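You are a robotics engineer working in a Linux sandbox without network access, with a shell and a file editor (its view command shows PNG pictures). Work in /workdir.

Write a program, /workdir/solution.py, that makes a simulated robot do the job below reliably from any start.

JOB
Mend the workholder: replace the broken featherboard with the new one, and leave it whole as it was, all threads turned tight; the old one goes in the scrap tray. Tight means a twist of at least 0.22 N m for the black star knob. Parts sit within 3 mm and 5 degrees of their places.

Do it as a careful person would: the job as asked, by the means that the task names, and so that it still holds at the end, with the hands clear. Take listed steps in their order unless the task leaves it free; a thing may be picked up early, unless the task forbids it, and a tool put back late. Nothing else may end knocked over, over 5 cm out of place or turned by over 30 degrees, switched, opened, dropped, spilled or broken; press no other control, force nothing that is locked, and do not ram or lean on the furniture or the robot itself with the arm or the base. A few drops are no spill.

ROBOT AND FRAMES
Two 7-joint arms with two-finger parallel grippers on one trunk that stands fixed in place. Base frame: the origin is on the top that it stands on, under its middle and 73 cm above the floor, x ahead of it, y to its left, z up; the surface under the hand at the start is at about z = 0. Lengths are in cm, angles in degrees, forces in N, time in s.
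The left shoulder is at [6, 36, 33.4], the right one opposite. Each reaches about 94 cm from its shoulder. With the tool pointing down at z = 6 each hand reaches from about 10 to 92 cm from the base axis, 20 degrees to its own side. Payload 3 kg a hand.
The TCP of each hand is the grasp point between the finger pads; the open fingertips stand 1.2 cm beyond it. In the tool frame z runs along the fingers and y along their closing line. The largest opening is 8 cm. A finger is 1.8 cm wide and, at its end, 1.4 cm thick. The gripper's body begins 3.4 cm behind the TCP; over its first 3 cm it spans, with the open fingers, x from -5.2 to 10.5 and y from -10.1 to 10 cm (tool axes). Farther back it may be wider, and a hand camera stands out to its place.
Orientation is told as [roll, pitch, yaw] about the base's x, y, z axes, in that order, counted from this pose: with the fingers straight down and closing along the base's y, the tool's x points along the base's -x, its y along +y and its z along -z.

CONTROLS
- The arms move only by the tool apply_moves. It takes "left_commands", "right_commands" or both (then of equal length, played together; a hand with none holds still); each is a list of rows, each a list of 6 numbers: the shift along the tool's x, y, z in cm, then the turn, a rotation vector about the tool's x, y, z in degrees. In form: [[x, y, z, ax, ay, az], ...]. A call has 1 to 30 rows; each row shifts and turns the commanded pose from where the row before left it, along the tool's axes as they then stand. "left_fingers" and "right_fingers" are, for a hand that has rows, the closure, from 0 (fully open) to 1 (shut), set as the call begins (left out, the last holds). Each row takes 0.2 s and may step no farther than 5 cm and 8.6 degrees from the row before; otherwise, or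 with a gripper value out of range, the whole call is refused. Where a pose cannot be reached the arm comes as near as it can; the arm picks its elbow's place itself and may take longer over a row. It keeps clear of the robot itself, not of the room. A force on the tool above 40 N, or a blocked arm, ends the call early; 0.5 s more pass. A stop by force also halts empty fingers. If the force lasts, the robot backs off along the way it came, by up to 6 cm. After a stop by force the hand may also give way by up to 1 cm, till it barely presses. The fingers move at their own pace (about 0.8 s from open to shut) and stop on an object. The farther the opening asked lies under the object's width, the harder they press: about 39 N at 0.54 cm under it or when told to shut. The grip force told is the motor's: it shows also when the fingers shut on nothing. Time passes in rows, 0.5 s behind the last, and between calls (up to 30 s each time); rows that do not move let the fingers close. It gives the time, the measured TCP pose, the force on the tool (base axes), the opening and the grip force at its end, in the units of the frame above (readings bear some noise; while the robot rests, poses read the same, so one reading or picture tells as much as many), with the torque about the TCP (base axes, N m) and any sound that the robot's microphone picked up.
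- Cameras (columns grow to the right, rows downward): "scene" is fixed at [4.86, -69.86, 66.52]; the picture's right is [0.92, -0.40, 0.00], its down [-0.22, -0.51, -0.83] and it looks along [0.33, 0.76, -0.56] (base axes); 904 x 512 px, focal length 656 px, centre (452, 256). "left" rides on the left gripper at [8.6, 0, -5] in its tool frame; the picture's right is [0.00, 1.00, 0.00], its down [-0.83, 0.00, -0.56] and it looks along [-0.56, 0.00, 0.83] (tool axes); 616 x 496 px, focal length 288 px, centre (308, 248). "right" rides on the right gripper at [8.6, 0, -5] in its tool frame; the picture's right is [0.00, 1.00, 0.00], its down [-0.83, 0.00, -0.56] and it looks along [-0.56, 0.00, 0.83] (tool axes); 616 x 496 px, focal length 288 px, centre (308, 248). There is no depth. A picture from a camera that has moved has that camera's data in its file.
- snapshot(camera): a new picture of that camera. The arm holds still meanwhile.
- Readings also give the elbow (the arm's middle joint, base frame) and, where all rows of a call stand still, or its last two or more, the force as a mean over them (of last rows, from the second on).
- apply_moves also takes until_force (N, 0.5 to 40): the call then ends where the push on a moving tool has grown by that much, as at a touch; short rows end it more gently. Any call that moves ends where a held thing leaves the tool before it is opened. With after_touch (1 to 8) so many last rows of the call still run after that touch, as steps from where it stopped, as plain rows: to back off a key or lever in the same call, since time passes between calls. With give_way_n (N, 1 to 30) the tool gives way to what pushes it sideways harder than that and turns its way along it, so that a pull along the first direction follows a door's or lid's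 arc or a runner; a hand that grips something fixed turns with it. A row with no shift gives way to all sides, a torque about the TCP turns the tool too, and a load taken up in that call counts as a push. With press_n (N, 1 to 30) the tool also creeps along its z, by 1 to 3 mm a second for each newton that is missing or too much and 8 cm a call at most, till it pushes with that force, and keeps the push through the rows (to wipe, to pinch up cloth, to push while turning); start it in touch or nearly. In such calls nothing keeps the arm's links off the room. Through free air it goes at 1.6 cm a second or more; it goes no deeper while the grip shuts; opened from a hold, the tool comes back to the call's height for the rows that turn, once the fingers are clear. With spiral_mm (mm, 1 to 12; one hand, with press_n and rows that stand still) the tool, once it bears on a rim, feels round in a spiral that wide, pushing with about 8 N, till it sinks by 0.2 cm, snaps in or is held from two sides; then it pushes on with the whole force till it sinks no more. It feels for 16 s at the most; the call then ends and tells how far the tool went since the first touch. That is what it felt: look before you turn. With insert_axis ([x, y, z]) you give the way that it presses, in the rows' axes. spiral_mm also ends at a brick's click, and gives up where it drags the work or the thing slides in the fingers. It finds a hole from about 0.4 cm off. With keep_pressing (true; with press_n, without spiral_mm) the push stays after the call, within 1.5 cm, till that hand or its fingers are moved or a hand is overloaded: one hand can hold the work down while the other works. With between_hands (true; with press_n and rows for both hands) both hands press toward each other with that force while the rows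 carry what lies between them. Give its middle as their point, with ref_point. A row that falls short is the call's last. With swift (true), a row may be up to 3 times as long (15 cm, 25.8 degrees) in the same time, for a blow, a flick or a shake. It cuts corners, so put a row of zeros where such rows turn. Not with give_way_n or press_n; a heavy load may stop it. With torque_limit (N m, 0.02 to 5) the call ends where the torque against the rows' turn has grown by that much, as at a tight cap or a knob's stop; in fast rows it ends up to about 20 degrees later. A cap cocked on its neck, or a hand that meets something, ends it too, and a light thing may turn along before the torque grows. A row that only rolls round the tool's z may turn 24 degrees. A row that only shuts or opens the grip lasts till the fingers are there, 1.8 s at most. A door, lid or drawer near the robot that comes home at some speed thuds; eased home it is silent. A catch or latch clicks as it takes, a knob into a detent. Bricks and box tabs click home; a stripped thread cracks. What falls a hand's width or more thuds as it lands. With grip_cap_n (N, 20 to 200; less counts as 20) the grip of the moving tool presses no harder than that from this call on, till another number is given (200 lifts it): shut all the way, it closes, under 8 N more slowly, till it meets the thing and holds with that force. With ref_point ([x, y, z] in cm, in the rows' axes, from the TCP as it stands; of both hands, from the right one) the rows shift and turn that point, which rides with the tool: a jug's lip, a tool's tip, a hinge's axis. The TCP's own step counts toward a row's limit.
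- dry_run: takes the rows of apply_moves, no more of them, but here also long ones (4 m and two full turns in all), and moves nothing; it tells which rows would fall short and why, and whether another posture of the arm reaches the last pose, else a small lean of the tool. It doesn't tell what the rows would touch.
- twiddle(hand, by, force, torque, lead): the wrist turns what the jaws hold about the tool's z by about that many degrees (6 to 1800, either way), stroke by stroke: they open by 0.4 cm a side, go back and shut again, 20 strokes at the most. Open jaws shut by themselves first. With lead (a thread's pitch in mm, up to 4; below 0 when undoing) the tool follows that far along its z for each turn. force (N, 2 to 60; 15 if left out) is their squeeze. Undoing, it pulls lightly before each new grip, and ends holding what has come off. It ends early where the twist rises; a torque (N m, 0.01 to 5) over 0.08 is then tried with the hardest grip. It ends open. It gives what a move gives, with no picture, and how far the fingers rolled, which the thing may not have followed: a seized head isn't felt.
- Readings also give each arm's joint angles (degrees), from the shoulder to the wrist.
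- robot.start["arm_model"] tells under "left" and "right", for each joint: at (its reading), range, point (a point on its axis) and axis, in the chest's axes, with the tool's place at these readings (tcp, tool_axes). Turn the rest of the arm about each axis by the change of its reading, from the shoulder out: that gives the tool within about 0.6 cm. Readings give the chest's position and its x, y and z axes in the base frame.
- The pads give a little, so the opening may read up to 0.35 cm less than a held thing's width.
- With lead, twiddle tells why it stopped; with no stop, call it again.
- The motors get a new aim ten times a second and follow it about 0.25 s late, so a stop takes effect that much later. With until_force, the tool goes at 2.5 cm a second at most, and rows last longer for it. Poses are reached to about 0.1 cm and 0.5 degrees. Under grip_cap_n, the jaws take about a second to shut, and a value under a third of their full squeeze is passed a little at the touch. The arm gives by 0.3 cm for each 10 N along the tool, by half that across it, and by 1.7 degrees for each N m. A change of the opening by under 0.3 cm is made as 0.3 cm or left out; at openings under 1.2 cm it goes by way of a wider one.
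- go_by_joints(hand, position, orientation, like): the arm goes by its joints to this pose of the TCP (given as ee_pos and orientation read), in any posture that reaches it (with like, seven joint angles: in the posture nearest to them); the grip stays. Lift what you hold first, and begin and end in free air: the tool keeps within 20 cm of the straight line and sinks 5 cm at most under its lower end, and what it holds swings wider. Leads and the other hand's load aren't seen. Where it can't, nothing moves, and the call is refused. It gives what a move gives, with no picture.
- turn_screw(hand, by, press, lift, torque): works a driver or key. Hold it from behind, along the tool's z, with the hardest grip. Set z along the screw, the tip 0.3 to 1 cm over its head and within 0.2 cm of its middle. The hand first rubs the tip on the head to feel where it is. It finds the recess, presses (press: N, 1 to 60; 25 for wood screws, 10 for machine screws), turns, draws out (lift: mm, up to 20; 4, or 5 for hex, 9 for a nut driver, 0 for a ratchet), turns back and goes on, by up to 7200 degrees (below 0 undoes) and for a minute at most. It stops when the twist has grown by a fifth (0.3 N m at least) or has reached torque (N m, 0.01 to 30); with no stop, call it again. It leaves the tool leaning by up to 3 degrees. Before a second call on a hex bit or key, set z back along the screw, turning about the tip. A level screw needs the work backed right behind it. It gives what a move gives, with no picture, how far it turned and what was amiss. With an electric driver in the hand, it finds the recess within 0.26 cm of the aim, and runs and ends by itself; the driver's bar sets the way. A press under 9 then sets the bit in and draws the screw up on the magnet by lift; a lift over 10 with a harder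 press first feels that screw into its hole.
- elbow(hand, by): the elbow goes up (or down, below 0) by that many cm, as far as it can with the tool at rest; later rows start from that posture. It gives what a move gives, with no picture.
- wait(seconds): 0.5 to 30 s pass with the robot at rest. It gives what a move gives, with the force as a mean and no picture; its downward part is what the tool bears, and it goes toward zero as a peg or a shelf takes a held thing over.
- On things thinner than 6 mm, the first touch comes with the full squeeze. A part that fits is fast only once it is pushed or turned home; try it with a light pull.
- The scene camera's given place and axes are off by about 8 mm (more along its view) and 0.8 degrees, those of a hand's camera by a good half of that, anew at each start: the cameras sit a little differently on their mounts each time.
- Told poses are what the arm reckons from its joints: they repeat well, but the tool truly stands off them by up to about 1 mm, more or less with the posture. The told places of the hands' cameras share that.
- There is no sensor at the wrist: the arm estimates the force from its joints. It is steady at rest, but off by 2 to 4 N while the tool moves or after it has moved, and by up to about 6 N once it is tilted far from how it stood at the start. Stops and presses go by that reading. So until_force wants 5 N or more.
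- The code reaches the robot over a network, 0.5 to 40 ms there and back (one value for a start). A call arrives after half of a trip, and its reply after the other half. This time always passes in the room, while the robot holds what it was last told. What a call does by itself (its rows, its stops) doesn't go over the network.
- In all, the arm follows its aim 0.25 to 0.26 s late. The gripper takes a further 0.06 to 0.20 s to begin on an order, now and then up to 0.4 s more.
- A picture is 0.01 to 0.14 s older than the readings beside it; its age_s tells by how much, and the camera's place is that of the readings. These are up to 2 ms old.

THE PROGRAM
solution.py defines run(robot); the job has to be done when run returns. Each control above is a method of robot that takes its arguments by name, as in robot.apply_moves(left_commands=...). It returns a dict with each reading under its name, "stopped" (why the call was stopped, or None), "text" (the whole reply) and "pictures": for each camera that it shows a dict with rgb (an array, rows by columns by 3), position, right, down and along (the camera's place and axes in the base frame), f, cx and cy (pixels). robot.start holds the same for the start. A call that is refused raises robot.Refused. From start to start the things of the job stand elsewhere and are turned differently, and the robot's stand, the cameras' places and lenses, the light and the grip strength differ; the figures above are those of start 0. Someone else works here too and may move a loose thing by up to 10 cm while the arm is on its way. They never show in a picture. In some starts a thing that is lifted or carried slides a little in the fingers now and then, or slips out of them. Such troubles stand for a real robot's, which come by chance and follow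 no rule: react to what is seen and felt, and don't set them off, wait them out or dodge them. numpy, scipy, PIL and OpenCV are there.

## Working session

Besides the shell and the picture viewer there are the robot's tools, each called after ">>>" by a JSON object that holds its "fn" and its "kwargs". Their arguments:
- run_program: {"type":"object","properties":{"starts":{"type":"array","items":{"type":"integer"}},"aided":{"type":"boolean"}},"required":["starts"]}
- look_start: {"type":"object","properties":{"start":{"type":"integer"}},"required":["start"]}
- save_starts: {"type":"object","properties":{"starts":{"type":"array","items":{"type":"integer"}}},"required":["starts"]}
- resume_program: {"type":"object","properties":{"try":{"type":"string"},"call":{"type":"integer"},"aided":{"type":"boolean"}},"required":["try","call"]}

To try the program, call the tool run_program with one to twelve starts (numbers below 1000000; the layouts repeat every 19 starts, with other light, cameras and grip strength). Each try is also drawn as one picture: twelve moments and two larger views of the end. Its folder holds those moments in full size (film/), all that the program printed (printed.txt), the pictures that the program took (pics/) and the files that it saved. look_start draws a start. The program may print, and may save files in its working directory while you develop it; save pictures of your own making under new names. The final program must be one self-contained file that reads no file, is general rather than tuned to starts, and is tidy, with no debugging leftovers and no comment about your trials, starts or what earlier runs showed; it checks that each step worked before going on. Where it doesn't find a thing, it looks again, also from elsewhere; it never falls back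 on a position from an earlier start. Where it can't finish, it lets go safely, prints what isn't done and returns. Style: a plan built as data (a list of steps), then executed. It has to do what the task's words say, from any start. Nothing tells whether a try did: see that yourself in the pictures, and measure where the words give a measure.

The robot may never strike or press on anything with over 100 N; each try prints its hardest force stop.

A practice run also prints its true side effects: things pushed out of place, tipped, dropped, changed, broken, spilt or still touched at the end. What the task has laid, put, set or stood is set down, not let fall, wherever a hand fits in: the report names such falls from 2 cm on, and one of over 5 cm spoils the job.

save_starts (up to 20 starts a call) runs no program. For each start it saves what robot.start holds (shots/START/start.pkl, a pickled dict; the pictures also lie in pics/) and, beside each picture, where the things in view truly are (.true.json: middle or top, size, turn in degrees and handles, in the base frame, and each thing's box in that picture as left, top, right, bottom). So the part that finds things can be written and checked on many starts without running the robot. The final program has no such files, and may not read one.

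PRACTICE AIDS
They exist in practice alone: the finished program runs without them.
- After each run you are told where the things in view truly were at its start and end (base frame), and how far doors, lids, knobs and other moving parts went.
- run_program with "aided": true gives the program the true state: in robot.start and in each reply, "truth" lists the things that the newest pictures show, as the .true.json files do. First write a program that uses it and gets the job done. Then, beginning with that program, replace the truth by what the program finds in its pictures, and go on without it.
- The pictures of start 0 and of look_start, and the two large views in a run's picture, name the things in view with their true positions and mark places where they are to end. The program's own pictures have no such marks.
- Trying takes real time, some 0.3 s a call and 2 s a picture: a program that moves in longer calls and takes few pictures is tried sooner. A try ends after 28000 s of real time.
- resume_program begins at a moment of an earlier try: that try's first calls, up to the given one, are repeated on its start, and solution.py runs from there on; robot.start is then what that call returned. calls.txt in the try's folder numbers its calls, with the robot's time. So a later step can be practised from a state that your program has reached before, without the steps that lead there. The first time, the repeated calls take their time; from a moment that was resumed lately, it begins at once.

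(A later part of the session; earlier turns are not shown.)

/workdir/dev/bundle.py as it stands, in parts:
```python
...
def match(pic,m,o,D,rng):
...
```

```bash
cd /workdir && cut -c1-260 runs/010_start7/log.txt | sed -n 1,150p
```

```text
== attempt survey call 0
    #1 apply_m r {'commands': 1} t1.3 [57.68, 1.08, 39.49] [-0.1, -0.1, 0.0] F [1.1, -0.1, -1.5] Mz 0.01 w 8.01 q [32.0, 14.0, 5.0, 91.0, -1.0, 75.0, 36.0] 
    #2 apply_m r {'commands': 9} t3.6 [35.2, -15.07, 55.98] [-0.1, 21.5, 35.9] F [-0.9, 0.9, 0.1] Mz 0.09 w 8.01 q [31.0, -18.0, 4.0, 102.0, 1.0, 118.0, -2.0] 
    #3 apply_m l {'commands': 6} t5.3 [39.95, 47.83, 55.98] [-0.2, 21.8, 18.9] F [0.1, 1.0, 2.0] Mz 0.08 w 8.01 q [-22.0, -18.0, 2.0, 101.0, 0.0, 118.0, -1.0] 
    #4 snap s000
      T new featherboard 20.7 11.5 0.7 50.0 0
      T walnut spacer 35.5 40.5 4.2 -90.0 0
      T orange featherboard 35.5 37.1 5.9 -90.0 0
      T thick brass washer 35.5 44.5 7.0 -90.0 0
      T thick brass washer 35.5 36.5 7.0 -90.0 0
      T black star knob 35.5 44.5 8.7 -90.0 0
      T black star knob 35.5 36.5 8.7 -90.0 0
      T broken featherboard 35.5 37.1 2.5 -90.0 0
    #5 apply_m r {'commands': 1} t8.3 [35.23, -15.05, 56.0] [0.1, 22.4, 35.9] F [0.3, 0.6, -0.2] Mz 0.07 w 8.01 q [31.0, -17.0, 4.0, 101.0, 1.0, 119.0, -1.0] 
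    #6 snap s001
      search ([36.09, 40.27, -0.0], -89.9, 0.0) 0.86
      search ([67.84, 44.28, 0.0], -143.9, 0.0) 0.64
      search ([59.93, 44.26, 0.0], -91.6, 0.0) 0.8
      search ([70.36, 27.32, -0.0], -143.3, 0.0) 0.55
      search ([22.53, 65.66, -0.0], 33.9, 0.0) 0.87
      search ([-19.9, 18.59, -0.0], 153.7, 0.0) 0.54
      search ([19.27, 8.68, -0.0], 50.5, 0.0) 0.93
      search ([18.94, 8.76, -0.0], 50.8, 0.0) 0.83
  > survey  [('workholder', ([36.09, 40.27, -0.0], -89.9, 0.0)), ('leaflet', ([59.93, 44.26, 0.0], -91.6, 0.0)), ('scrap tray', ([22.53, 65.66, -0.0], 33.9, 0.0)), ('new featherboard', ([18.94, 8.76, -0.0], 50.8, 0.0))] cpu 14.9
== attempt measure_workholder call 6
    #7 apply_m l {'commands': 10} t23.7 [37.05, 38.12, 19.3] [0.1, 0.2, 46.7] F [-0.7, 1.0, 1.3] Mz -0.09 w 8.01 q [-19.0, -30.0, 18.0, 170.0, 14.0, 39.0, 33.0] 
    #8 snap s002
      T featherboard leaflet 59.2 44.4 13.3 -91.0 0
      T scrap tray 21.7 65.9 1.5 -56.0 0
      search ([35.85, 40.52, 0.01], -89.8, 0.4) 0.93
    #9 apply_m l {'commands': 2} t27.6 [42.3, 33.55, 19.29] [0.2, 0.2, 46.7] F [-0.6, -0.5, -0.2] Mz -0.24 w 8.01 q [-18.0, -19.0, 24.0, 161.0, 13.0, 38.0, 41.0] 
    #10 snap s003
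      search ([35.85, 40.49, 0.0], -89.8, 0.4) 0.91
    #11 apply_m l {'commands': 12} t33.6 [37.2, 35.56, 19.24] [0.2, -0.1, -43.5] F [-0.3, 0.6, 1.7] Mz -0.04 w 8.01 q [-3.0, -28.0, 5.0, 170.0, 3.0, 38.0, -45.0] 
    #12 snap s004
      search ([35.43, 40.05, -0.04], -89.9, 0.6) 0.92
    #13 apply_m l {'commands': 12} t40.9 [34.35, 40.22, 25.34] [-0.1, 0.0, -133.4] F [-1.4, -0.1, 1.7] Mz -0.16 w 8.01 q [8.0, -46.0, -18.0, 170.0, -16.0, 56.0, -130.0] 
    #14 snap s005
      search ([34.85, 40.43, -0.02], -89.8, 0.8) 0.85
    #15 apply_m l {'commands': 4} t45.9 [39.49, 30.55, 19.29] [-0.3, -0.1, -133.0] F [-2.1, 1.1, 1.2] Mz -0.04 w 8.01 q [20.0, -23.0, -13.0, 165.0, -8.0, 38.0, -118.0] 
    #16 snap s006
      search ([35.41, 41.0, 0.95], -89.7, 0.4) 0.81
  > calibrate left workholder  (([35.39, 40.51, -0.0], -89.9, 0.0), [0.23, -0.07, -0.12, 0.48, 0.15, 0.19]) cpu 18.7
  > measure_workholder   cpu 18.9
== attempt put_aside rear knob call 16
  > route rear knob table (('left', ([-0.0, 0.0, 2.2], 0.0, 0.0)), None) cpu 0.8
    #17 apply_m l {'commands': 6} t53.1 [40.37, 44.52, 13.45] [0.3, -0.1, -89.7] F [0.5, 0.6, 2.2] Mz -0.11 w 8.01 q [5.0, -9.0, -21.0, 165.0, -7.0, 24.0, -99.0] 
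    #18 snap s007
      search ([35.4, 44.48, 7.4], -89.1, 0.0) 0.69
      search ([29.52, 38.06, -0.0], -4.9, 0.0) 0.32
  > sight left rear knob  (True, ([35.4, 44.48, 7.4], -89.1, 0.0)) cpu 2.4
    #19 apply_m l {'commands': 1, 'fingers': 0.31} t56.5 [40.37, 44.51, 13.45] [0.3, 0.0, -89.9] F [0.1, 0.4, 1.9] Mz -0.09 w 5.49 q [5.0, -9.0, -20.0, 165.0, -8.0, 24.0, -98.0] 
    #20 apply_m l {'commands': 2} t57.5 [35.45, 44.48, 13.45] [0.4, 0.0, -89.5] F [-0.1, 0.0, 0.6] Mz -0.3 w 5.49 q [-1.0, -17.0, -20.0, 173.0, -14.0, 24.0, -96.0] 
    #21 apply_m l {'commands': 1} t58.2 [35.35, 44.53, 12.1] [-0.2, 0.2, -88.9] F [0.3, 1.8, 0.7] Mz -0.1 w 5.49 q [-0.0, -14.0, -20.0, 173.0, -14.0, 21.0, -96.0] 
    #22 apply_m l {'commands': 7, 'until_force': 9.0} t60.1 [35.36, 44.54, 9.64] [-0.1, 0.3, -88.9] F [-2.5, 0.5, 1.1] Mz -0.2 w 5.49 q [2.0, -7.0, -22.0, 172.0, -11.0, 14.0, -97.0] 
    #23 apply_m l {'commands': 1, 'fingers': 0.35} t61.4 [35.35, 44.55, 9.64] [-0.1, 0.3, -88.9] F [-2.6, 0.4, 1.0] Mz -0.21 w 5.19 q [2.0, -7.0, -22.0, 172.0, -11.0, 14.0, -97.0] 
    #24 apply_m l {'commands': 1} t62.1 [35.36, 44.55, 9.64] [-0.1, 0.3, -88.9] F [-2.6, 0.4, 1.0] Mz -0.21 w 5.19 q [2.0, -7.0, -22.0, 172.0, -11.0, 14.0, -97.0] 
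    #25 apply_m l {'commands': 3} t63.2 [35.36, 44.54, 9.64] [0.1, -0.1, -149.4] F [-1.6, -0.1, 1.4] Mz 0.03 w 5.19 q [11.0, -7.0, -32.0, 172.0, -15.0, 14.0, -156.0] 
    #26 apply_m l {'commands': 1, 'fingers': 1.0} t64.6 [35.42, 44.46, 9.63] [0.1, 0.0, -149.1] F [3.3, -2.6, 3.1] Mz -0.18 w 3.72 q [11.0, -7.0, -32.0, 172.0, -15.0, 14.0, -155.0] 
    #27 apply_m l {'commands': 10} t67.2 [35.52, 44.57, 9.72] [0.1, -0.1, 81.1] F [2.0, 2.7, 0.8] Mz -0.21 w 3.72 q [-20.0, -6.0, 5.0, 172.0, 2.0, 14.0, 64.0] 
    #28 apply_m l {'commands': 1, 'fingers': 0.35} t68.1 [35.38, 44.52, 9.72] [0.1, -0.1, 81.1] F [0.1, -0.4, 0.1] Mz -0.04 w 5.22 q [-20.0, -6.0, 5.0, 173.0, 2.0, 14.0, 64.0] 
    #29 apply_m l {'commands': 1} t68.8 [35.38, 44.52, 9.71] [0.1, -0.1, 81.1] F [0.1, -0.4, 0.1] Mz -0.02 w 5.22 q [-20.0, -6.0, 5.0, 173.0, 2.0, 14.0, 64.0] 
    #30 apply_m l {'commands': 10} t71.3 [35.4, 44.48, 9.72] [-0.1, 0.0, -159.3] F [-1.5, 1.1, 1.7] Mz -0.11 w 5.22 q [12.0, -7.0, -33.0, 172.0, -17.0, 14.0, -164.0] 
    #31 apply_m l {'commands': 1, 'fingers': 1.0} t73.0 [35.42, 44.46, 9.7] [-0.2, 0.0, -158.9] F [2.2, -0.9, 2.0] Mz -0.14 w 3.72 q [12.0, -7.0, -33.0, 172.0, -17.0, 14.0, -164.0] 
    #32 apply_m l {'commands': 10} t75.5 [35.51, 44.58, 9.78] [-0.2, -0.1, 79.6] F [0.4, 2.0, 1.2] Mz -0.11 w 3.72 q [-20.0, -7.0, 4.0, 173.0, 2.0, 14.0, 62.0] 
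    #33 apply_m l {'commands': 1, 'fingers': 0.35} t76.4 [35.4, 44.53, 9.79] [-0.2, -0.1, 79.6] F [-1.0, -0.4, 2.4] Mz -0.05 w 5.22 q [-20.0, -7.0, 4.0, 173.0, 2.0, 14.0, 62.0] 
    #34 apply_m l {'commands': 1} t77.1 [35.4, 44.53, 9.79] [-0.2, -0.1, 79.6] F [-1.0, -0.4, 2.4] Mz -0.05 w 5.22 q [-20.0, -7.0, 4.0, 173.0, 2.0, 14.0, 62.0] 
    #35 apply_m l {'commands': 10} t79.7 [35.39, 44.48, 9.85] [0.0, 0.1, -160.9] F [-0.6, 0.2, 3.3] Mz -0.18 w 5.22 q [13.0, -8.0, -35.0, 172.0, -18.0, 15.0, -165.0] 
    #36 apply_m l {'commands': 1, 'fingers': 1.0} t80.6 [35.42, 44.44, 9.85] [0.0, 0.1, -160.4] F [-0.3, -1.8, 1.8] Mz -0.14 w 3.72 q [13.0, -8.0, -35.0, 172.0, -18.0, 15.0, -164.0] 
    #37 apply_m l {'commands': 10} t83.1 [35.51, 44.56, 9.95] [0.0, 0.0, 79.2] F [4.7, 0.9, -0.4] Mz -0.21 w 3.72 q [-20.0, -7.0, 4.0, 172.0, 2.0, 14.0, 61.0] 
    #38 apply_m l {'commands': 1, 'fingers': 0.35} t84.7 [35.5, 44.56, 9.94] [0.0, 0.1, 79.1] F [0.3, 0.9, -0.5] Mz -0.24 w 5.22 q [-20.0, -7.0, 4.0, 172.0, 2.0, 14.0, 61.0] 
    #39 apply_m l {'commands': 1} t85.4 [35.51, 44.56, 9.94] [0.0, 0.1, 79.1] F [0.3, 0.8, -0.4] Mz -0.24 w 5.22 q [-20.0, -7.0, 4.0, 172.0, 2.0, 14.0, 61.0] 
    #40 apply_m l {'commands': 10} t87.9 [35.33, 44.52, 9.93] [0.1, -0.2, -161.2] F [-0.6, 0.6, 1.4] Mz -0.11 w 5.22 q [13.0, -8.0, -35.0, 172.0, -18.0, 15.0, -166.0] 
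    #41 apply_m l {'commands': 1, 'fingers': 1.0} t89.5 [35.36, 44.45, 9.95] [0.1, -0.2, -160.7] F [-3.3, -4.6, 2.1] Mz -0.05 w 3.72 q [13.0, -8.0, -35.0, 172.0, -18.0, 15.0, -165.0] 
    #42 apply_m l {'commands': 10} t92.0 [35.52, 44.62, 10.01] [0.0, -0.1, 79.4] F [3.0, 5.1, 1.6] Mz 0.02 w 3.72 q [-20.0, -7.0, 5.0, 172.0, 2.0, 15.0, 62.0] 
    #43 apply_m l {'commands': 1, 'fingers': 0.35} t93.4 [35.52, 44.62, 10.0] [0.0, -0.1, 79.4] F [-1.1, 1.3, 1.6] Mz -0.01 w 5.22 q [-20.0, -7.0, 5.0, 172.0, 2.0, 15.0, 62.0] 
    #44 apply_m l {'commands': 1} t94.1 [35.53, 44.63, 10.01] [0.0, -0.1, 79.4] F [-1.1, 1.3, 1.7] Mz -0.01 w 5.22 q [-20.0, -7.0, 5.0, 172.0, 2.0, 15.0, 62.0] 
    #45 apply_m l {'commands': 10} t96.8 [35.31, 44.52, 10.03] [0.1, 0.0, -161.1] F [-0.1, -0.1, 1.8] Mz -0.1 w 5.22 q [14.0, -9.0, -36.0, 172.0, -19.0, 15.0, -165.0] 
    #46 apply_m l {'commands': 1, 'fingers': 1.0} t98.2 [35.34, 44.46, 10.02] [0.1, 0.0, -160.9] F [-1.0, -4.3, 2.5] Mz -0.15 w 3.72 q [14.0, -9.0, -36.0, 172.0, -19.0, 16.0, -164.0] 
    #47 apply_m l {'commands': 10} t100.8 [35.52, 44.64, 10.12] [0.0, -0.2, 78.6] F [8.4, 3.6, 1.9] Mz -0.23 w 3.72 q [-20.0, -7.0, 5.0, 173.0, 2.0, 15.0, 61.0] 
    #48 apply_m l {'commands': 1, 'fingers': 0.35} t102.2 [35.52, 44.64, 10.11] [0.1, -0.1, 78.6] F [0.7, -1.4, 2.5] Mz -0.24 w 5.22 q [-20.0, -7.0, 4.0, 172.0, 2.0, 15.0, 61.0] 
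    #49 apply_m l {'commands': 1} t102.9 [35.52, 44.64, 10.11] [0.1, -0.1, 78.6] F [0.7, -1.4, 2.5] Mz -0.23 w 5.22 q [-20.0, -7.0, 4.0, 172.0, 2.0, 15.0, 61.0] 
    #50 apply_m l {'commands': 10} t105.4 [35.37, 44.54, 10.13] [-0.2, -0.1, -161.9] F [1.2, -0.6, 2.9] Mz -0.13 w 5.22 q [14.0, -9.0, -36.0, 172.0, -20.0, 16.0, -165.0] 
    #51 apply_m l {'commands': 1, 'fingers': 1.0} t106.5 [35.41, 44.45, 10.13] [-0.2, -0.1, -161.1] F [-0.6, -2.5, 1.4] Mz -0.28 w 3.72 q [14.0, -9.0, -36.0, 172.0, -20.0, 16.0, -164.0] 
    #52 apply_m l {'commands': 10} t109.1 [35.52, 44.6, 10.19] [-0.2, -0.1, 77.3] F [1.8, 1.7, 2.7] Mz -0.05 w 3.72 q [-20.0, -8.0, 4.0, 173.0, 2.0, 15.0, 60.0] 
    #53 apply_m l {'commands': 1, 'fingers': 0.35} t110.0 [35.39, 44.58, 10.22] [0.0, 0.0, 77.3] F [-0.8, -0.1, 0.5] Mz 0.07 w 5.22 q [-20.0, -8.0, 4.0, 173.0, 2.0, 15.0, 60.0] 
    #54 apply_m l {'commands': 1} t110.7 [35.39, 44.58, 10.21] [0.0, 0.0, 77.3] F [-0.8, -0.1, 0.5] Mz 0.06 w 5.22 q [-20.0, -8.0, 4.0, 173.0, 2.0, 15.0, 60.0] 
    #55 apply_m l {'commands': 8} t112.8 [35.37, 44.6, 10.19] [-0.3, 0.0, -103.1] F [-0.1, -0.4, -0.1] Mz -0.26 w 5.22 q [6.0, -8.0, -26.0, 172.0, -14.0, 16.0, -110.0] 
    #56 apply_m l {'commands': 1, 'fingers': 1.0} t114.5 [35.51, 44.53, 10.22] [0.0, 0.2, -102.8] F [6.3, 1.3, 1.9] Mz -0.08 w 3.72 q [6.0, -8.0, -26.0, 172.0, -14.0, 16.0, -109.0] 
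    #57 apply_m l {'commands': 8} t116.6 [35.5, 44.46, 10.29] [-0.1, 0.1, 81.5] F [2.2, -0.9, 1.4] Mz -0.08 w 3.72 q [-20.0, -8.0, 5.0, 173.0, 3.0, 15.0, 63.0] 
    #58 apply_m l {'commands': 5, 'until_force': 8.0} t117.7 [35.5, 44.46, 10.29] [-0.1, 0.1, 81.5] F [2.4, -1.4, 1.5] Mz -0.09 w 3.72 q [-20.0, -8.0, 5.0, 173.0, 3.0, 15.0, 63.0] STOP stopped in row 3 (left hand): the force on the tool changed by as much as w
    #59 apply_m l {'commands': 1} t118.4 [35.5, 44.46, 10.29] [-0.1, 0.1, 81.5] F [1.4, -2.5, 3.5] Mz -0.1 w 3.72 q [-20.0, -8.0, 5.0, 173.0, 3.0, 15.0, 63.0] 
    #60 apply_m l {'commands': 1, 'fingers': 0.35} t119.8 [35.5, 44.46, 10.28] [-0.1, 0.1, 81.5] F [-0.9, 0.8, 1.5] Mz -0.1 w 5.22 q [-20.0, -8.0, 5.0, 173.0, 3.0, 15.0, 63.0] 
    #61 apply_m l {'commands': 1} t120.5 [35.5, 44.46, 10.28] [-0.1, 0.1, 81.5] F [-0.9, 0.8, 1.5] Mz -0.11 w 5.22 q [-20.0, -8.0, 5.0, 173.0, 3.0, 15.0, 63.0] 
    #62 apply_m l {'commands': 10} t123.0 [35.4, 44.46, 10.13] [0.1, 0.1, -159.0] F [-0.8, 1.6, 1.6] Mz -0.07 w 5.22 q [14.0, -9.0, -36.0, 172.0, -20.0, 16.0, -162.0] 
    #63 apply_m l {'commands': 1, 'fingers': 1.0} t124.1 [35.43, 44.46, 10.13] [0.1, 0.1, -158.7] F [-0.5, -0.4, 2.4] Mz -0.2 w 3.72 q [14.0, -9.0, -36.0, 172.0, -19.0, 16.0, -162.0] 
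    #64 apply_m l {'commands': 10} t126.7 [35.53, 44.57, 10.2] [0.0, 0.0, 78.2] F [5.0, 0.3, 0.8] Mz -0.05 w 3.72 q [-20.0, -8.0, 5.0, 173.0, 2.0, 15.0, 60.0] 
    #65 apply_m l {'commands': 5, 'until_force': 8.0} t127.9 [35.53, 44.58, 10.2] [0.0, 0.0, 78.1] F [4.3, -0.9, 1.8] Mz -0.26 w 3.72 q [-20.0, -8.0, 5.0, 172.0, 2.0, 15.0, 60.0] STOP stopped in row 3 (left hand): the force on the tool changed by as much as wa
    #66 apply_m l {'commands': 1} t128.6 [35.53, 44.57, 10.2] [0.0, 0.0, 78.1] F [4.7, 0.3, 1.9] Mz -0.25 w 3.72 q [-20.0, -8.0, 5.0, 173.0, 2.0, 15.0, 60.0] 
    #67 apply_m l {'commands': 1, 'fingers': 0.35} t129.9 [35.52, 44.57, 10.19] [0.1, 0.0, 78.1] F [0.3, -1.1, 1.8] Mz -0.24 w 5.22 q [-20.0, -8.0, 5.0, 172.0, 2.0, 15.0, 60.0] 
    #68 apply_m l {'commands': 1} t130.7 [35.53, 44.57, 10.2] [0.1, 0.0, 78.1] F [0.2, -1.0, 1.8] Mz -0.23 w 5.22 q [-20.0, -8.0, 5.0, 172.0, 2.0, 15.0, 60.0] 
    #69 apply_m l {'commands': 10} t133.2 [35.35, 44.49, 10.25] [-0.2, 0.1, -162.3] F [1.2, 0.6, 1.0] Mz 0.0 w 5.22 q [14.0, -9.0, -36.0, 172.0, -21.0, 16.0, -164.0] 
    #70 apply_m l {'commands': 1, 'fingers': 1.0} t134.8 [35.37, 44.46, 10.25] [0.1, -0.3, -161.9] F [-1.2, -3.0, 3.6] Mz -0.15 w 3.72 q [14.0, -9.0, -37.0, 172.0, -20.0, 17.0, -165.0] 
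    #71 apply_m l {'commands': 10} t137.3 [35.55, 44.63, 10.32] [0.0, -0.2, 78.5] F [5.2, 5.5, 0.5] Mz -0.1 w 3.72 q [-20.0, -8.0, 5.0, 173.0, 2.0, 15.0, 61.0] 
    #72 apply_m l {'commands': 5, 'until_force': 8.0} t138.6 [35.55, 44.63, 10.32] [0.0, -0.2, 78.5] F [2.0, 4.2, 0.4] Mz -0.15 w 3.72 q [-21.0, -8.0, 5.0, 173.0, 2.0, 15.0, 61.0] STOP stopped in row 3 (left hand): the force on the tool changed by as much as w
    #73 apply_m l {'commands': 1} t139.3 [35.55, 44.63, 10.32] [0.0, -0.3, 78.6] F [6.5, 6.8, 0.3] Mz -0.15 w 3.72 q [-21.0, -8.0, 5.0, 173.0, 2.0, 15.0, 61.0] 
    #74 apply_m l {'commands': 1, 'fingers': 0.35} t141.1 [35.55, 44.63, 10.32] [0.1, -0.2, 78.5] F [0.9, -0.3, -0.2] Mz -0.12 w 5.22 q [-21.0, -8.0, 5.0, 172.0, 2.0, 15.0, 61.0] 
    #75 apply_m l {'commands': 1} t141.8 [35.55, 44.63, 10.32] [0.1, -0.2, 78.5] F [0.9, -0.3, -0.2] Mz -0.12 w 5.22 q [-21.0, -8.0, 5.0, 172.0, 2.0, 15.0, 61.0] 
    #76 apply_m l {'commands': 10} t144.3 [35.31, 44.51, 10.31] [0.0, -0.1, -162.3] F [-1.1, -0.9, 0.7] Mz -0.1 w 5.22 q [18.0, -10.0, -41.0, 172.0, -23.0, 17.0, -163.0] 
    #77 apply_m l {'commands': 1, 'fingers': 1.0} t145.9 [35.35, 44.44, 10.32] [0.0, -0.1, -161.7] F [-3.6, -4.6, 1.8] Mz -0.26 w 3.72 q [18.0, -10.0, -41.0, 172.0, -23.0, 17.0, -162.0] 
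    #78 apply_m l {'commands': 10} t148.7 [35.51, 44.64, 10.47] [-0.1, 0.0, 75.7] F [1.5, -0.3, 1.5] Mz -0.19 w 3.72 q [-17.0, -8.0, 1.0, 173.0, 1.0, 16.0, 59.0] 
    #79 apply_m l {'commands': 5, 'until_force': 8.0} t150.2 [35.38, 44.5, 11.12] [0.1, 0.2, 75.7] F [-1.6, -0.1, 1.5] Mz -0.1 w 3.75 q [-17.0, -10.0, 1.0, 173.0, 1.0, 18.0, 59.0] 
  > unscrew left rear knob  cpu 0.2
    #80 apply_m l {'commands': 3} t151.3 [35.36, 44.51, 13.5] [0.2, 0.2, 75.7] F [-0.4, -0.3, 0.6] Mz -0.1 w 3.75 q [-17.0, -17.0, 1.0, 173.0, 1.0, 24.0, 59.0] 
  > take rear knob table  cpu 3.4
    #81 apply_m l {'commands': 21} t156.8 [35.26, 56.9, 13.51] [-0.2, 0.1, -89.7] F [-0.4, -1.9, 1.3] Mz -0.17 w 3.75 q [1.0, -10.0, -40.0, 163.0, -15.0, 25.0, -114.0] 
    #82 snap s008
      T black star knob 35.2 57.0 12.5 -90.0 3
      search ([0.32, -0.04, 2.22], -0.2, 177.8) 0.64
  > look_in_hand left ([0.32, -0.04, 2.22], [2.2, -2.6, -179.8], 2.2) cpu 2.0
    #83 apply_m l {'commands': 1} t159.8 [35.32, 56.63, 13.49] [1.8, 1.1, -89.8] F [-0.5, -0.5, 0.9] Mz -0.12 w 3.75 q [-0.0, -10.0, -39.0, 165.0, -17.0, 22.0, -113.0] 
    #84 apply_m l {'commands': 6} t161.6 [35.29, 56.64, 5.69] [1.5, 1.3, -89.9] F [-1.0, 0.1, 1.2] Mz -0.11 w 3.75 q [-2.0, 12.0, -24.0, 162.0, 34.0, 7.0, -150.0] 
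    #85 apply_m l {'commands': 6, 'until_force': 9.0} t163.4 [35.34, 56.63, 2.86] [1.5, 1.3, -89.8] F [0.7, -0.3, 1.0] Mz -0.08 w 3.75 q [-15.0, 18.0, -10.0, 158.0, 47.0, 3.0, -160.0] 
    #86 apply_m l {'commands': 7, 'until_force': 6.0} t164.8 [35.33, 56.66, 2.33] [1.5, 1.3, -89.8] F [-0.7, 0.8, 3.4] Mz -0.17 w 3.75 q [-17.0, 19.0, -7.0, 158.0, 48.0, 2.0, -162.0] STOP stopped in row 5 (left hand): the force on the tool changed by as much a
    #87 apply_m l {'commands': 1, 'fingers': 0.38} t165.7 [35.33, 56.67, 2.32] [1.5, 1.3, -89.8] F [-0.7, 0.7, 3.6] Mz -0.17 w 4.95 q [-17.0, 19.0, -7.0, 158.0, 48.0, 2.0, -162.0] 
    #88 apply_m l {'commands': 5} t167.3 [35.27, 56.62, 13.49] [1.5, 1.4, -89.8] F [-0.8, 1.4, 2.0] Mz -0.15 w 4.95 q [6.0, -11.0, -46.0, 164.0, -22.0, 23.0, -110.0] 
  > set_down left table   cpu 2.3
  > put_aside rear knob  cpu 6.2
== attempt put_aside front knob call 88
  > route front knob table (('left', ([-0.0, 0.0, 2.2], 0.0, 0.0)), None) cpu 2.0
    #89 apply_m l {'commands': 7} t171.3 [40.36, 31.55, 13.45] [-0.2, 0.0, -89.7] F [1.6, 0.6, 0.3] Mz -0.19 w 4.95 q [26.0, -10.0, -21.0, 166.0, -9.0, 24.0, -76.0] 
    #90 snap s009
      T black star knob 35.3 56.8 1.4 -90.0 0
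      search ([35.41, 36.52, 7.4], -90.3, 0.0) 0.73
      search ([28.97, 33.61, -0.0], 5.7, 0.0) 0.28
  > sight left front knob  (True, ([35.41, 36.52, 7.4], -90.3, 0.0)) cpu 2.4
    #91 apply_m l {'commands': 1, 'fingers': 0.31} t174.6 [40.35, 31.6, 13.46] [-0.1, -0.2, -89.8] F [1.8, 0.4, 0.3] Mz -0.16 w 5.55 q [26.0, -10.0, -21.0, 166.0, -9.0, 24.0, -77.0] 
    #92 apply_m l {'commands': 2} t175.8 [35.38, 36.53, 13.49] [0.3, -0.1, -90.3] F [0.8, -0.7, 2.4] Mz -0.06 w 5.55 q [30.0, -23.0, -42.0, 174.0, -34.0, 28.0, -69.0] 
    #93 apply_m l {'commands': 1} t176.6 [35.45, 36.51, 12.11] [0.2, -0.1, -90.2] F [0.2, 0.6, 2.0] Mz -0.14 w 5.55 q [32.0, -18.0, -43.0, 174.0, -33.0, 23.0, -70.0] 
    #94 apply_m l {'commands': 7, 'until_force': 9.0} t178.5 [35.46, 36.56, 9.62] [0.2, -0.1, -90.3] F [0.2, -0.4, 1.1] Mz 0.0 w 5.55 q [36.0, -10.0, -46.0, 174.0, -29.0, 15.0, -72.0] 
    #95 apply_m l {'commands': 1, 'fingers': 0.35} t179.7 [35.46, 36.57, 9.61] [0.2, -0.1, -90.3] F [0.2, -0.4, 1.1] Mz -0.02 w 5.25 q [36.0, -10.0, -46.0, 174.0, -29.0, 15.0, -72.0] 
    #96 apply_m l {'commands': 1} t180.4 [35.46, 36.57, 9.61] [0.2, -0.1, -90.3] F [0.2, -0.3, 1.0] Mz -0.02 w 5.25 q [36.0, -10.0, -46.0, 174.0, -29.0, 15.0, -72.0] 
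    #97 apply_m l {'commands': 3} t181.6 [35.43, 36.55, 9.6] [0.3, -0.1, -150.7] F [0.8, -1.5, 1.4] Mz -0.1 w 5.25 q [45.0, -12.0, -58.0, 173.0, -36.0, 16.0, -128.0] 
    #98 apply_m l {'commands': 1, 'fingers': 1.0} t183.0 [35.44, 36.45, 9.62] [0.1, -0.2, -150.5] F [3.7, -4.1, 2.5] Mz 0.01 w 3.72 q [45.0, -12.0, -58.0, 173.0, -35.0, 17.0, -128.0] 
    #99 apply_m l {'commands': 9} t185.3 [35.52, 36.56, 9.68] [0.1, -0.2, 52.9] F [2.8, -1.8, 1.3] Mz 0.1 w 3.72 q [33.0, -10.0, -42.0, 174.0, -26.0, 15.0, 70.0] 
    #100 apply_m l {'commands': 1, 'fingers': 0.35} t186.2 [35.38, 36.53, 9.75] [0.1, 0.1, 52.6] F [-0.9, -1.1, 1.0] Mz 0.01 w 5.22 q [33.0, -10.0, -42.0, 174.0, -26.0, 15.0, 69.0] 
    #101 apply_m l {'commands': 1} t187.0 [35.4, 36.53, 9.76] [0.1, 0.1, 52.6] F [-0.9, -1.1, 0.9] Mz 0.0 w 5.22 q [33.0, -10.0, -42.0, 174.0, -26.0, 15.0, 69.0] 
    #102 apply_m l {'commands': 10} t189.6 [35.42, 36.43, 9.72] [0.1, 0.0, 172.1] F [-0.3, 1.5, 0.3] Mz -0.13 w 5.22 q [58.0, -18.0, -74.0, 171.0, -52.0, 22.0, -154.0] 
    #103 apply_m l {'commands': 1, 'fingers': 1.0} t191.2 [35.45, 36.47, 9.71] [0.2, 0.0, 172.5] F [-0.5, -1.8, 3.0] Mz -0.07 w 3.72 q [58.0, -18.0, -74.0, 171.0, -52.0, 22.0, -154.0] 
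    #104 apply_m l {'commands': 10} t193.8 [35.52, 36.55, 9.8] [0.1, -0.1, 42.3] F [3.2, 1.4, 0.7] Mz -0.19 w 3.72 q [32.0, -10.0, -41.0, 174.0, -26.0, 15.0, 58.0] 
```

```bash
cd /workdir && for s in 0 1 4 7; do echo S$s; grep -E "^==|!!" runs/010_start$s/log.txt | cut -c1-170; done
```

```text
S0
== attempt survey call 0
== attempt measure_workholder call 6
== attempt put_aside rear knob call 16
== attempt put_aside front knob call 88
== attempt put_aside rear washer call 167
== attempt put_aside front washer call 183
!! TROUBLE in set_down left table  : no place to put the front washer down
!! TROUBLE in set_down left table  : no place to put the front washer down
!! TROUBLE in set_down left table  : no place to put the front washer down
!! TROUBLE in set_down left table  : no place to put the front washer down
!! TROUBLE in set_down left table  : no place to put the front washer down
!! TROUBLE in set_down left table  : no place to put the front washer down
S1
== attempt survey call 0
== attempt measure_workholder call 6
== attempt put_aside rear knob call 16
== attempt put_aside front knob call 88
== attempt put_aside rear washer call 172
== attempt put_aside front washer call 188
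== attempt put_aside orange featherboard call 204
== attempt put_aside spacer call 220
== attempt scrap broken featherboard call 250
== attempt fit new featherboard call 270
== attempt fit spacer call 292
== attempt fit orange featherboard call 311
== attempt fit front washer call 332
== attempt fit rear washer call 369
== attempt screw_on front knob call 388
!! TROUBLE in slide_on left : the front knob did not go over the studs
!! TROUBLE in slide_on left : the front knob did not go over the studs
!! TROUBLE in slide_on left : the front knob did not go over the studs
!! TROUBLE in slide_on left : the front knob did not go over the studs
!! TROUBLE in slide_on left : the front knob did not go over the studs
S4
== attempt survey call 0
== attempt measure_workholder call 6
== attempt put_aside rear knob call 16
== attempt put_aside front knob call 88
== attempt put_aside rear washer call 160
!! TROUBLE in set_down left table  : the left hand fell short
!! TROUBLE in set_down left table  : the left hand fell short
!! TROUBLE in set_down left table  : the left hand fell short
!! TROUBLE in set_down left table  : the rear washer did not come to rest where it should
!! TROUBLE in set_down left table  : the left hand fell short
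!! TROUBLE in set_down left table  : the left hand fell short
S7
== attempt survey call 0
== attempt measure_workholder call 6
== attempt put_aside rear knob call 16
== attempt put_aside front knob call 88
!! TROUBLE in set_down left table  : the front knob left the fingers
== attempt put_aside rear washer call 188
== attempt put_aside front washer call 205
== attempt put_aside orange featherboard call 221
== attempt put_aside spacer call 238
== attempt scrap broken featherboard call 255
== attempt fit new featherboard call 277
== attempt fit spacer call 296
== attempt fit orange featherboard call 316
== attempt fit front washer call 337
== attempt fit rear washer call 357
== attempt screw_on front knob call 376
!! TROUBLE in slide_on left : the front knob did not go over the studs
!! TROUBLE in slide_on left : stopped in row 2 (left hand): the force on the tool passed its limit at 40 N (the readings are from after the stop); the commanded pose is n
!! TROUBLE in slide_on left : the front knob did not go over the studs
== attempt screw_on rear knob call 495
!! TROUBLE in slide_on left : the rear knob did not go over the studs
!! TROUBLE in slide_on left : the rear knob did not go over the studs
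!! TROUBLE in slide_on left : the rear knob did not go over the studs
!! TROUBLE in slide_on left : the rear knob did not go over the studs
!! TROUBLE in slide_on left : the rear knob did not go over the studs
!! TROUBLE in slide_on left : the rear knob did not go over the studs
```

```bash
cd /workdir && cat > dev/lg.sh <<'EOF'
#!/bin/bash
# lg.sh RUN FROM TO : compact log between call numbers
awk -v a=$2 -v b=$3 '{ if (match($0,/^ +#[0-9]+/)) { n=substr($0,RSTART,RLENGTH); gsub(/[ #]/,"",n); c=n+0 } if (c>=a && c<=b) print }' /workdir/runs/$1/log.txt | sed -E "s/^ +//; s/apply_m //; s/'commands': //; s/[{}',]//g; s/\.0([] ])/\1/g; s/ q \[[^]]*\]/${Q:+&}/; s/STOP stopped in row ([0-9]+) \([a-z]+ hand\):/STOP r\1/; s/the force on the tool changed by as much.*/touch/; s/until_force/uf/; s/ cpu [0-9.]+//; s/ Mz -?0\.[0-2][0-9]?//; s/featherboard/fb/g" | cut -c1-${W:-170}
EOF
chmod +x dev/lg.sh; dev/lg.sh 010_start7 376 440
```

```text
#376 snap s039
T thick brass washer 35.4 44.5 7 -30 0
search ([35.29 44.5 6.6] -91 0.0) 0.96
search ([37.63 49.16 0] 6.9 0.0) 0.07
> sight left rear washer  (True ([35.29 44.5 6.6] -91 0.0))
> fit rear washer 
== attempt screw_on front knob call 376
> route front knob studs ((left ([0 -0 2.2] 120 0.0)) None)
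#377 l 20 t782.6 [35.42 14.49 13.57] [0.1 0 -150.2] F [0.5 1.2 2.5] Mz 0 w 3.87 
#378 snap s040
search ([35.34 14.17 -0] 89.4 0.0) 0.77
search ([35.34 14.17 -0] 29.5 0.0) 0.77
> sight left front knob  (True ([35.34 14.17 -0] 89.4 0.0))
#379 l 1 fingers: 0.31 t786.5 [35.41 14.51 13.57] [0.1 -0.1 -150] F [0.5 1.2 2.5] Mz 0 w 5.46 
#380 l 1 t787.2 [35.35 14.17 13.55] [0.1 0 -150.5] F [-1.1 2.2 -0.7] w 5.46 
#381 l 6 t788.9 [35.37 14.11 4.63] [0.1 0 -150.5] F [1.2 1.2 2.5] w 5.46 
#382 l 7 uf: 9 t790.9 [35.38 14.16 2.19] [0.1 -0.1 -150.4] F [0.8 1.6 1.9] w 5.46 
#383 l 1 fingers: 1 t792.3 [35.38 14.15 2.19] [0.1 0 -150.4] F [0.7 1.7 2.3] w 3.75 
#384 l 12 t795.2 [35.31 14.05 13.48] [0.1 0 -150.5] F [-0.7 0.2 -0.2] w 3.72 
> take front knob studs 
#385 l 9 t797.8 [35.45 36.49 13.47] [0.1 0 -164.8] F [0.2 -0.2 1.4] w 3.72 
#386 snap s041
T black star knob 35.5 36.5 12.6 -105 0
search ([0.48 -0.01 1.99] -60.5 177.0) 0.72
> look_in_hand left ([0.48 -0.01 1.99] [-2.7 2.4 -119.5] 3.0)
#387 l 1 t801.5 [35.05 36.33 13.39] [-0.6 -3 -165.1] F [1.7 -0.9 0.1] w 3.72 
#388 l 4 t802.8 [35.07 36.28 10.82] [-0.6 -2.9 -165.2] F [-2.2 0.3 1.2] w 3.72 
#389 l 1 t803.5 [35.02 36.44 10.65] [-0.6 -2.9 -165.1] F [-0.4 0.2 0.4] w 3.72 
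#390 l 8 uf: 8 t804.6 [35.05 36.45 10.53] [-0.6 -2.9 -165.1] F [0.9 0.6 1.9] w 3.72 STOP r3 touch
#391 l 10 press_n: 10 spiral_mm: 4 t812.3 [35.39 36.48 10.4] [-0.6 -2.9 -165.1] F [0.3 2.1 0.1] w 3.72 STOP r10 it sank and bears again or is held from two sides; the com
X [the left tool went since the first touch: [0.32 0.02 -0.15]]
#392 l 4 t813.7 [35.37 36.44 13.51] [-0.6 -2.9 -165.1] F [0.8 0.8 -0.1] w 3.72 
!! TROUBLE in slide_on left : the front knob did not go over the studs
#393 l 1 t814.4 [35.37 36.44 13.49] [-0.6 -2.9 -165.1] F [0.7 0.9 -0.1] w 3.72 
#394 r 1 fingers: 0.06 t815.1 [35.24 -15.06 55.98] [0.1 22.4 35.9] F [-0.4 0.4 -0.3] w 7.5 
#395 r 1 t815.8 [35.24 -15.06 55.98] [0.1 22.4 35.9] F [-0.4 0.4 -0.2] w 7.5 
> recover  
#396 l 1 t816.6 [35.05 36.43 13.48] [-0.6 -2.9 -165.2] F [-0.1 0.4 1.1] w 3.72 
#397 snap s042
T black star knob 35.2 36.5 12.6 -106 0
search ([0.57 0 2.11] -60.2 175.3) 0.7
> look_in_hand left ([0.57 0 2.11] [-4 4 -119.8] 4.7)
#398 l 1 t820.2 [35.03 36.31 13.47] [-1.3 -4.4 -165.1] F [0.1 -0.3 0.2] w 3.72 
#399 l 4 t821.6 [35.04 36.33 11.01] [-1.3 -4.4 -165.1] F [0.3 1 2.6] w 3.72 
#400 l 1 t822.3 [35.04 36.45 10.82] [-1.2 -4.4 -165.1] F [-1 0.8 2.9] w 3.72 
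#401 l 8 uf: 8 t823.6 [35.04 36.39 10.63] [-1.3 -4.4 -165.1] F [-0.8 0.1 2.9] w 3.72 STOP r4 touch
#402 l 10 press_n: 10 spiral_mm: 4 t840.5 [35.38 36.46 10.53] [-1.3 -3.9 -166.5] F [-0.6 20.7 3.3] w 3.72 
X [the left tool went since the first touch: [0.32 0.06 -0.07]]
#403 l 3 t841.4 [35.38 36.47 10.54] [-1.1 -4 -166.4] F [0.8 -1.2 3.9] w 3.72 STOP r2 the force on the tool passed its limit at 40 N (the readings are from after the stop)
X [stops so far: 3 the hardest at 46 N]
!! TROUBLE in slide_on left : stopped in row 2 (left hand): the force on the tool passed its limit at 40 N (the readings are from after the stop); the commanded pose is n
#404 l 3 t842.6 [35.3 36.45 13.56] [-1.1 -4 -166.4] F [-1.3 1.8 1] w 3.72 
#405 r 1 fingers: 0.06 t843.3 [35.24 -15.06 55.98] [0.1 22.4 35.9] F [-1.7 1.1 -0.2] Mz 0.3 w 7.5 
#406 r 1 t844 [35.24 -15.06 55.98] [0.1 22.4 35.9] F [-1.7 1 -0.2] w 7.5 
> recover  
#407 l 3 t845.4 [35.09 36.22 13.51] [-1.3 -4.4 -149.8] F [-1.1 2.7 1.5] w 3.72 
#408 snap s043
T black star knob 35.2 36.3 12.5 -90 0
search ([0.62 0.02 2.27] -60.6 174.4) 0.71
> look_in_hand left ([0.62 0.02 2.27] [-4.7 4.8 -119.4] 5.6)
#409 l 1 t849.2 [35.1 36.26 13.47] [-1.4 -5.2 -150.4] F [-1.2 2.8 1.5] w 3.72 
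#410 l 4 t850.5 [35.05 36.28 11.21] [-1.4 -5.1 -150.4] F [1 -0.3 1] w 3.72 
#411 l 1 t851.2 [35.06 36.28 11.05] [-1.4 -5.1 -150.4] F [2 -0.5 0.3] w 3.72 
#412 l 8 uf: 8 t852.4 [35.08 36.28 10.78] [-1.4 -5.1 -150.4] F [-0.9 0.9 6.5] w 3.72 STOP r3 touch
#413 l 10 press_n: 10 spiral_mm: 4 t858.3 [35.32 36.4 10.6] [-1.2 -4.9 -150.6] F [-0.4 2.9 1.4] w 3.72 STOP r10 it sank and bears again or is held from two sides; the com
X [the left tool went since the first touch: [0.25 0.12 -0.17]]
#414 l 3 t859.5 [35.35 36.39 13.45] [-1.2 -4.9 -150.6] F [-0.7 1.7 0.8] w 3.72 
!! TROUBLE in slide_on left : the front knob did not go over the studs
#415 l 1 t860.2 [35.37 36.38 13.5] [-1.2 -4.9 -150.5] F [-0.5 1.2 0.3] w 3.72 
#416 r 1 fingers: 0.06 t860.9 [35.24 -15.06 55.98] [0.1 22.4 35.9] F [-2 1.2 -0.6] w 7.5 
#417 r 1 t861.6 [35.24 -15.06 55.98] [0.1 22.4 35.9] F [-2 1.1 -0.7] w 7.5 
> recover  
#418 l 1 t862.5 [35.08 36.27 13.48] [-1.4 -5.6 -150.5] F [0.4 0.6 0.3] w 3.72 
#419 snap s044
T black star knob 35.2 36.4 12.4 -90 1
search ([0.7 0.02 2.32] -60.6 173.7) 0.68
> look_in_hand left ([0.7 0.02 2.32] [-5.4 5.4 -119.3] 6.3)
#420 l 1 t865.5 [35.08 36.26 13.45] [-1.8 -5.8 -150.5] F [0.5 0.7 1.1] w 3.72 
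#421 l 4 t866.9 [35.04 36.22 11.24] [-1.8 -5.8 -150.5] F [1.1 0.2 1.1] w 3.72 
#422 l 1 t867.6 [35.04 36.2 11.13] [-1.8 -5.8 -150.5] F [0.9 1.9 0.3] w 3.72 
#423 l 8 uf: 8 t868.9 [35.06 36.3 10.84] [-1.8 -5.8 -150.5] F [-1.4 0.9 4.2] w 3.72 STOP r4 touch
#424 l 10 press_n: 10 spiral_mm: 4 t874.8 [35.32 36.37 10.62] [-1.3 -6.1 -150.7] F [-0.7 0 2] w 3.72 STOP r10 it sank and bears again or is held from two sides; the comma
X [the left tool went since the first touch: [0.22 0.07 -0.18]]
> slide_on left 
#425 l 1 t875.5 [35.32 36.37 10.62] [-1.3 -6.2 -150.7] F [-1 -0.2 1.3] w 3.72 
#426 l 30 t882.1 [35.5 36.58 10.54] [-0.8 -6.4 82.3] F [4.2 -2 -0.3] Mz -0.45 w 3.93 
#427 l 1 t882.8 [35.49 36.61 10.54] [-0.8 -6.4 89.9] F [0.4 -0.2 1.5] Mz -0.45 w 3.75 
#428 l 28 press_n: 5 t888.9 [35.43 36.42 10.43] [-1.5 -6.2 -127.9] F [-0.7 -1.2 5.1] w 3.75 
#429 l 5 uf: 8 t890.1 [35.43 36.41 10.43] [-1.6 -6.1 -127.6] F [0.1 0.8 1.1] w 3.75 STOP r3 touch
#430 l 1 t890.9 [35.43 36.41 10.43] [-1.5 -6 -128.6] F [0.9 3.8 0.2] w 3.75 
> start_thread left front knob 
#431 l 1 fingers: 0.35 t891.8 [35.4 36.37 10.42] [-1.4 -6.5 -128.6] F [0.1 1.8 1.5] w 5.25 
#432 l 1 t892.6 [35.38 36.47 10.25] [0.2 -0.2 -128.1] F [0 1.3 1.2] w 5.25 
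#433 l 8 t894.7 [35.33 36.46 10.26] [-0.2 0.3 52.4] F [-1.2 0.2 -0.6] w 5.25 
#434 l 1 fingers: 1 t896.3 [35.41 36.38 10.24] [-0.1 0.1 51.8] F [2 0.3 0.3] w 3.72 
#435 l 8 torque_limit: 0.6 t898.5 [35.56 36.62 10.2] [0.2 0.3 -125.3] F [7 6.6 1.7] w 3.72 
#436 l 1 fingers: 0.35 t899.8 [35.57 36.61 10.2] [0.1 0.3 -125.5] F [-0.4 1.2 2] w 5.22 
#437 l 1 t900.5 [35.57 36.61 10.2] [0.1 0.2 -125.5] F [-0.4 1.2 1.9] w 5.22 
#438 l 8 t902.7 [35.39 36.45 10.14] [-0.1 -0.2 55.3] F [-1.8 2.2 1.2] w 5.22 
#439 l 1 fingers: 1 t904.3 [35.44 36.39 10.15] [-0.1 -0.1 55] F [2.4 -0.1 0.5] w 3.72 
#440 l 8 torque_limit: 0.6 t906.5 [35.56 36.57 10.13] [0.2 0.2 -124.8] F [5.8 4.3 -0.2] w 3.72 
```

```bash
cd /workdir && dev/lg.sh 010_start0 183 200; echo; dev/lg.sh 010_start4 160 182
```

```text
#183 l 5 t316.6 [27.93 11.91 13.47] [0.1 0.1 -29.4] F [0.9 1.8 1.1] w 3.72 
> set_down left table  
> put_aside rear washer 
== attempt put_aside front washer call 183
> route front washer table ((left ([-0 -0 1.35] 45 0.0)) None)
#184 l 7 t321.9 [40.44 6.39 13.48] [0.1 0 -85.1] F [-0.9 0.9 1.7] w 3.72 
#185 snap s013
T thick brass washer 28 11.9 0.4 -95 0
search ([40.38 1.47 6.6] -94.3 0.0) 0.95
search ([36.12 -10.76 0] 0 0.0) 0.0
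> sight left front washer  (True ([40.38 1.47 6.6] -94.3 0.0))
#186 l 1 fingers: 0.44 t325.2 [40.38 6.47 13.47] [0.2 0 -84.8] F [-0.6 0.3 1.2] w 4.51 
#187 l 6 t326.9 [40.29 1.55 13.48] [0.2 0.3 -44.7] F [-0.9 0.9 1.6] w 4.51 
#188 l 3 t328 [40.35 1.5 9.35] [0.1 0.3 -44.9] F [-0.3 0.1 1.8] w 4.51 
#189 l 4 uf: 9 t329.4 [40.37 1.52 7.89] [0.2 0.3 -44.9] F [-0.5 0.8 0] w 4.51 
#190 l 1 fingers: 1 t330.3 [40.35 1.55 7.89] [-0.1 -0.1 -45] F [-0.9 1.3 0.3] w 2.71 
#191 l 6 t332 [40.31 1.52 13.42] [-0.1 -0.1 -45] F [0.5 -0.1 0.6] w 2.71 
> take front washer table 
!! TROUBLE in set_down left table  : no place to put the front washer down
#192 l 1 t341.9 [40.32 1.51 13.44] [-0.1 -0.1 -45] F [0.4 -0.1 0.7] w 2.71 
#193 r 1 fingers: 0.06 t342.8 [41.32 -29.32 56.03] [0 22.1 10.5] F [3 2.2 -0.6] w 7.5 
#194 r 1 t343.5 [41.32 -29.32 56.03] [0 22.1 10.5] F [2.7 2.1 -0.5] w 7.5 
> recover  
!! TROUBLE in set_down left table  : no place to put the front washer down
#195 l 3 t352.1 [40.35 1.52 15.46] [-0.1 -0.1 -45] F [-0.2 -0.1 0.5] w 2.71 
#196 r 1 fingers: 0.06 t352.8 [41.32 -29.32 56.03] [0 22.1 10.5] F [2.8 2.2 -0.6] w 7.5 
#197 r 1 t353.5 [41.32 -29.32 56.03] [0 22.1 10.5] F [2.7 2.1 -0.7] w 7.5 
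> recover  
!! TROUBLE in set_down left table  : no place to put the front washer down
#198 l 1 t367.2 [40.36 1.51 15.46] [-0.1 -0.1 -45] F [0 -0.2 0.4] w 2.71 
#199 r 1 fingers: 0.06 t367.9 [41.32 -29.32 56.03] [0 22.1 10.5] F [2.9 2.1 -0.6] w 7.5 
#200 r 1 t368.7 [41.32 -29.32 56.03] [0 22.1 10.5] F [2.9 2 -0.5] w 7.5 
> recover  
!! TROUBLE in set_down left table  : no place to put the front washer down

#160 l 5 t304.5 [32.02 20.61 13.44] [0.2 -1.5 -135.3] F [0 -0.1 -0.3] w 4.95 
> set_down left table  
> put_aside front knob 
== attempt put_aside rear washer call 160
> route rear washer table ((left ([-0 -0 1.35] 45 0.0)) None)
#161 l 5 t336.2 [28.33 6.32 19.52] [0 -0.1 -130.1] F [0.9 -0.5 0.4] w 4.95 
#162 snap s011
T black star knob 32 20.5 1.4 -75 0
search ([28.38 6.35 6.6] -132.5 0.0) 0.96
search ([17.18 -0.06 0] 0 0.0) 0.0
> sight left rear washer  (True ([28.38 6.35 6.6] -132.5 0.0))
#163 l 1 fingers: 0.44 t339.2 [28.36 6.35 19.51] [0 -0.2 -130.1] F [0.7 -0.4 0.4] w 4.44 
#164 l 6 t341 [28.4 6.38 13.49] [-0.2 0 -89.9] F [-0.2 0.7 1.5] w 4.44 
#165 l 3 t342.1 [28.31 6.33 9.4] [-0.2 0 -90.1] F [0.5 -1 1] w 4.44 
#166 l 4 uf: 9 t343.4 [28.36 6.34 7.97] [-0.2 0 -90.1] F [1.3 -0.1 1.6] w 4.44 
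#167 l 1 fingers: 1 t345.1 [28.31 6.33 7.94] [0.3 0.1 -90.2] F [1.1 -0.7 1.6] w 2.71 
#168 l 6 t346.8 [28.29 6.37 13.44] [0.3 0.1 -90.2] F [0.2 0.3 -0.7] w 2.71 
> take rear washer table 
#169 l 18 t355.7 [2.87 -16 13.3] [0.3 0 -90.2] F [0.1 -1.1 1.1] w 2.71 
X ["left hand out of reach approached as far as the arm can: row 15 (row 15: the arm would meet the robots body; short by 1.7 cm and 0 degrees)"]
!! TROUBLE in set_down left table  : the left hand fell short
#170 l 2 t356.6 [2.88 -16 15.29] [0.3 0.4 -90.2] F [0.8 -0.1 0.1] w 2.71 
#171 r 1 fingers: 0.06 t357.6 [35.71 -15.75 56.01] [-0.1 22 34] F [-2.1 0.7 0.3] w 7.5 
#172 r 1 t358.3 [35.71 -15.75 56.02] [-0.1 22 34] F [-2.1 0.7 0.2] w 7.5 
> recover  
#173 l 3 t363.8 [-3.42 -17.53 13.48] [0.4 0.3 -90.1] F [1.4 0.2 0.3] w 2.71 
!! TROUBLE in set_down left table  : the left hand fell short
#174 l 2 t364.8 [-3.42 -17.51 15.4] [0.3 0.3 -90.2] F [0.6 0.1 0.4] w 2.71 
#175 r 1 fingers: 0.06 t365.5 [35.72 -15.75 56.02] [-0.1 22 34] F [-2.3 0.7 0.4] w 7.5 
#176 r 1 t366.2 [35.72 -15.75 56.02] [-0.1 22 34] F [-2.2 0.7 0.3] w 7.5 
> recover  
#177 l 2 t371 [-5.73 -18.13 13.51] [0.4 -0.1 -90.2] F [0.8 -0.2 0.2] w 2.71 
!! TROUBLE in set_down left table  : the left hand fell short
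#178 l 1 t371.7 [-5.74 -18.1 13.48] [0.3 -0.1 -90.2] F [0.5 0.3 0.2] w 2.71 
#179 r 1 fingers: 0.06 t372.5 [35.71 -15.76 56.02] [-0.1 22 34] F [-2.1 0.5 0.1] Mz 0 w 7.5 
#180 r 1 t373.2 [35.71 -15.75 56.02] [-0.1 22 34] F [-2.1 0.5 0.1] w 7.5 
> recover  
#181 l 1 t377.2 [-6.59 -18.35 13.55] [0.4 -0.1 -90.1] F [-0.1 0 0.4] w 2.71 
#182 elbow l by: 20 t378 [-6.59 -18.33 13.55] [0.3 -0.1 -90.2] F [-0.1 -0.1 0.3] w 2.71 
X [left hand out of reach approached as far as the arm can: row 1]
```

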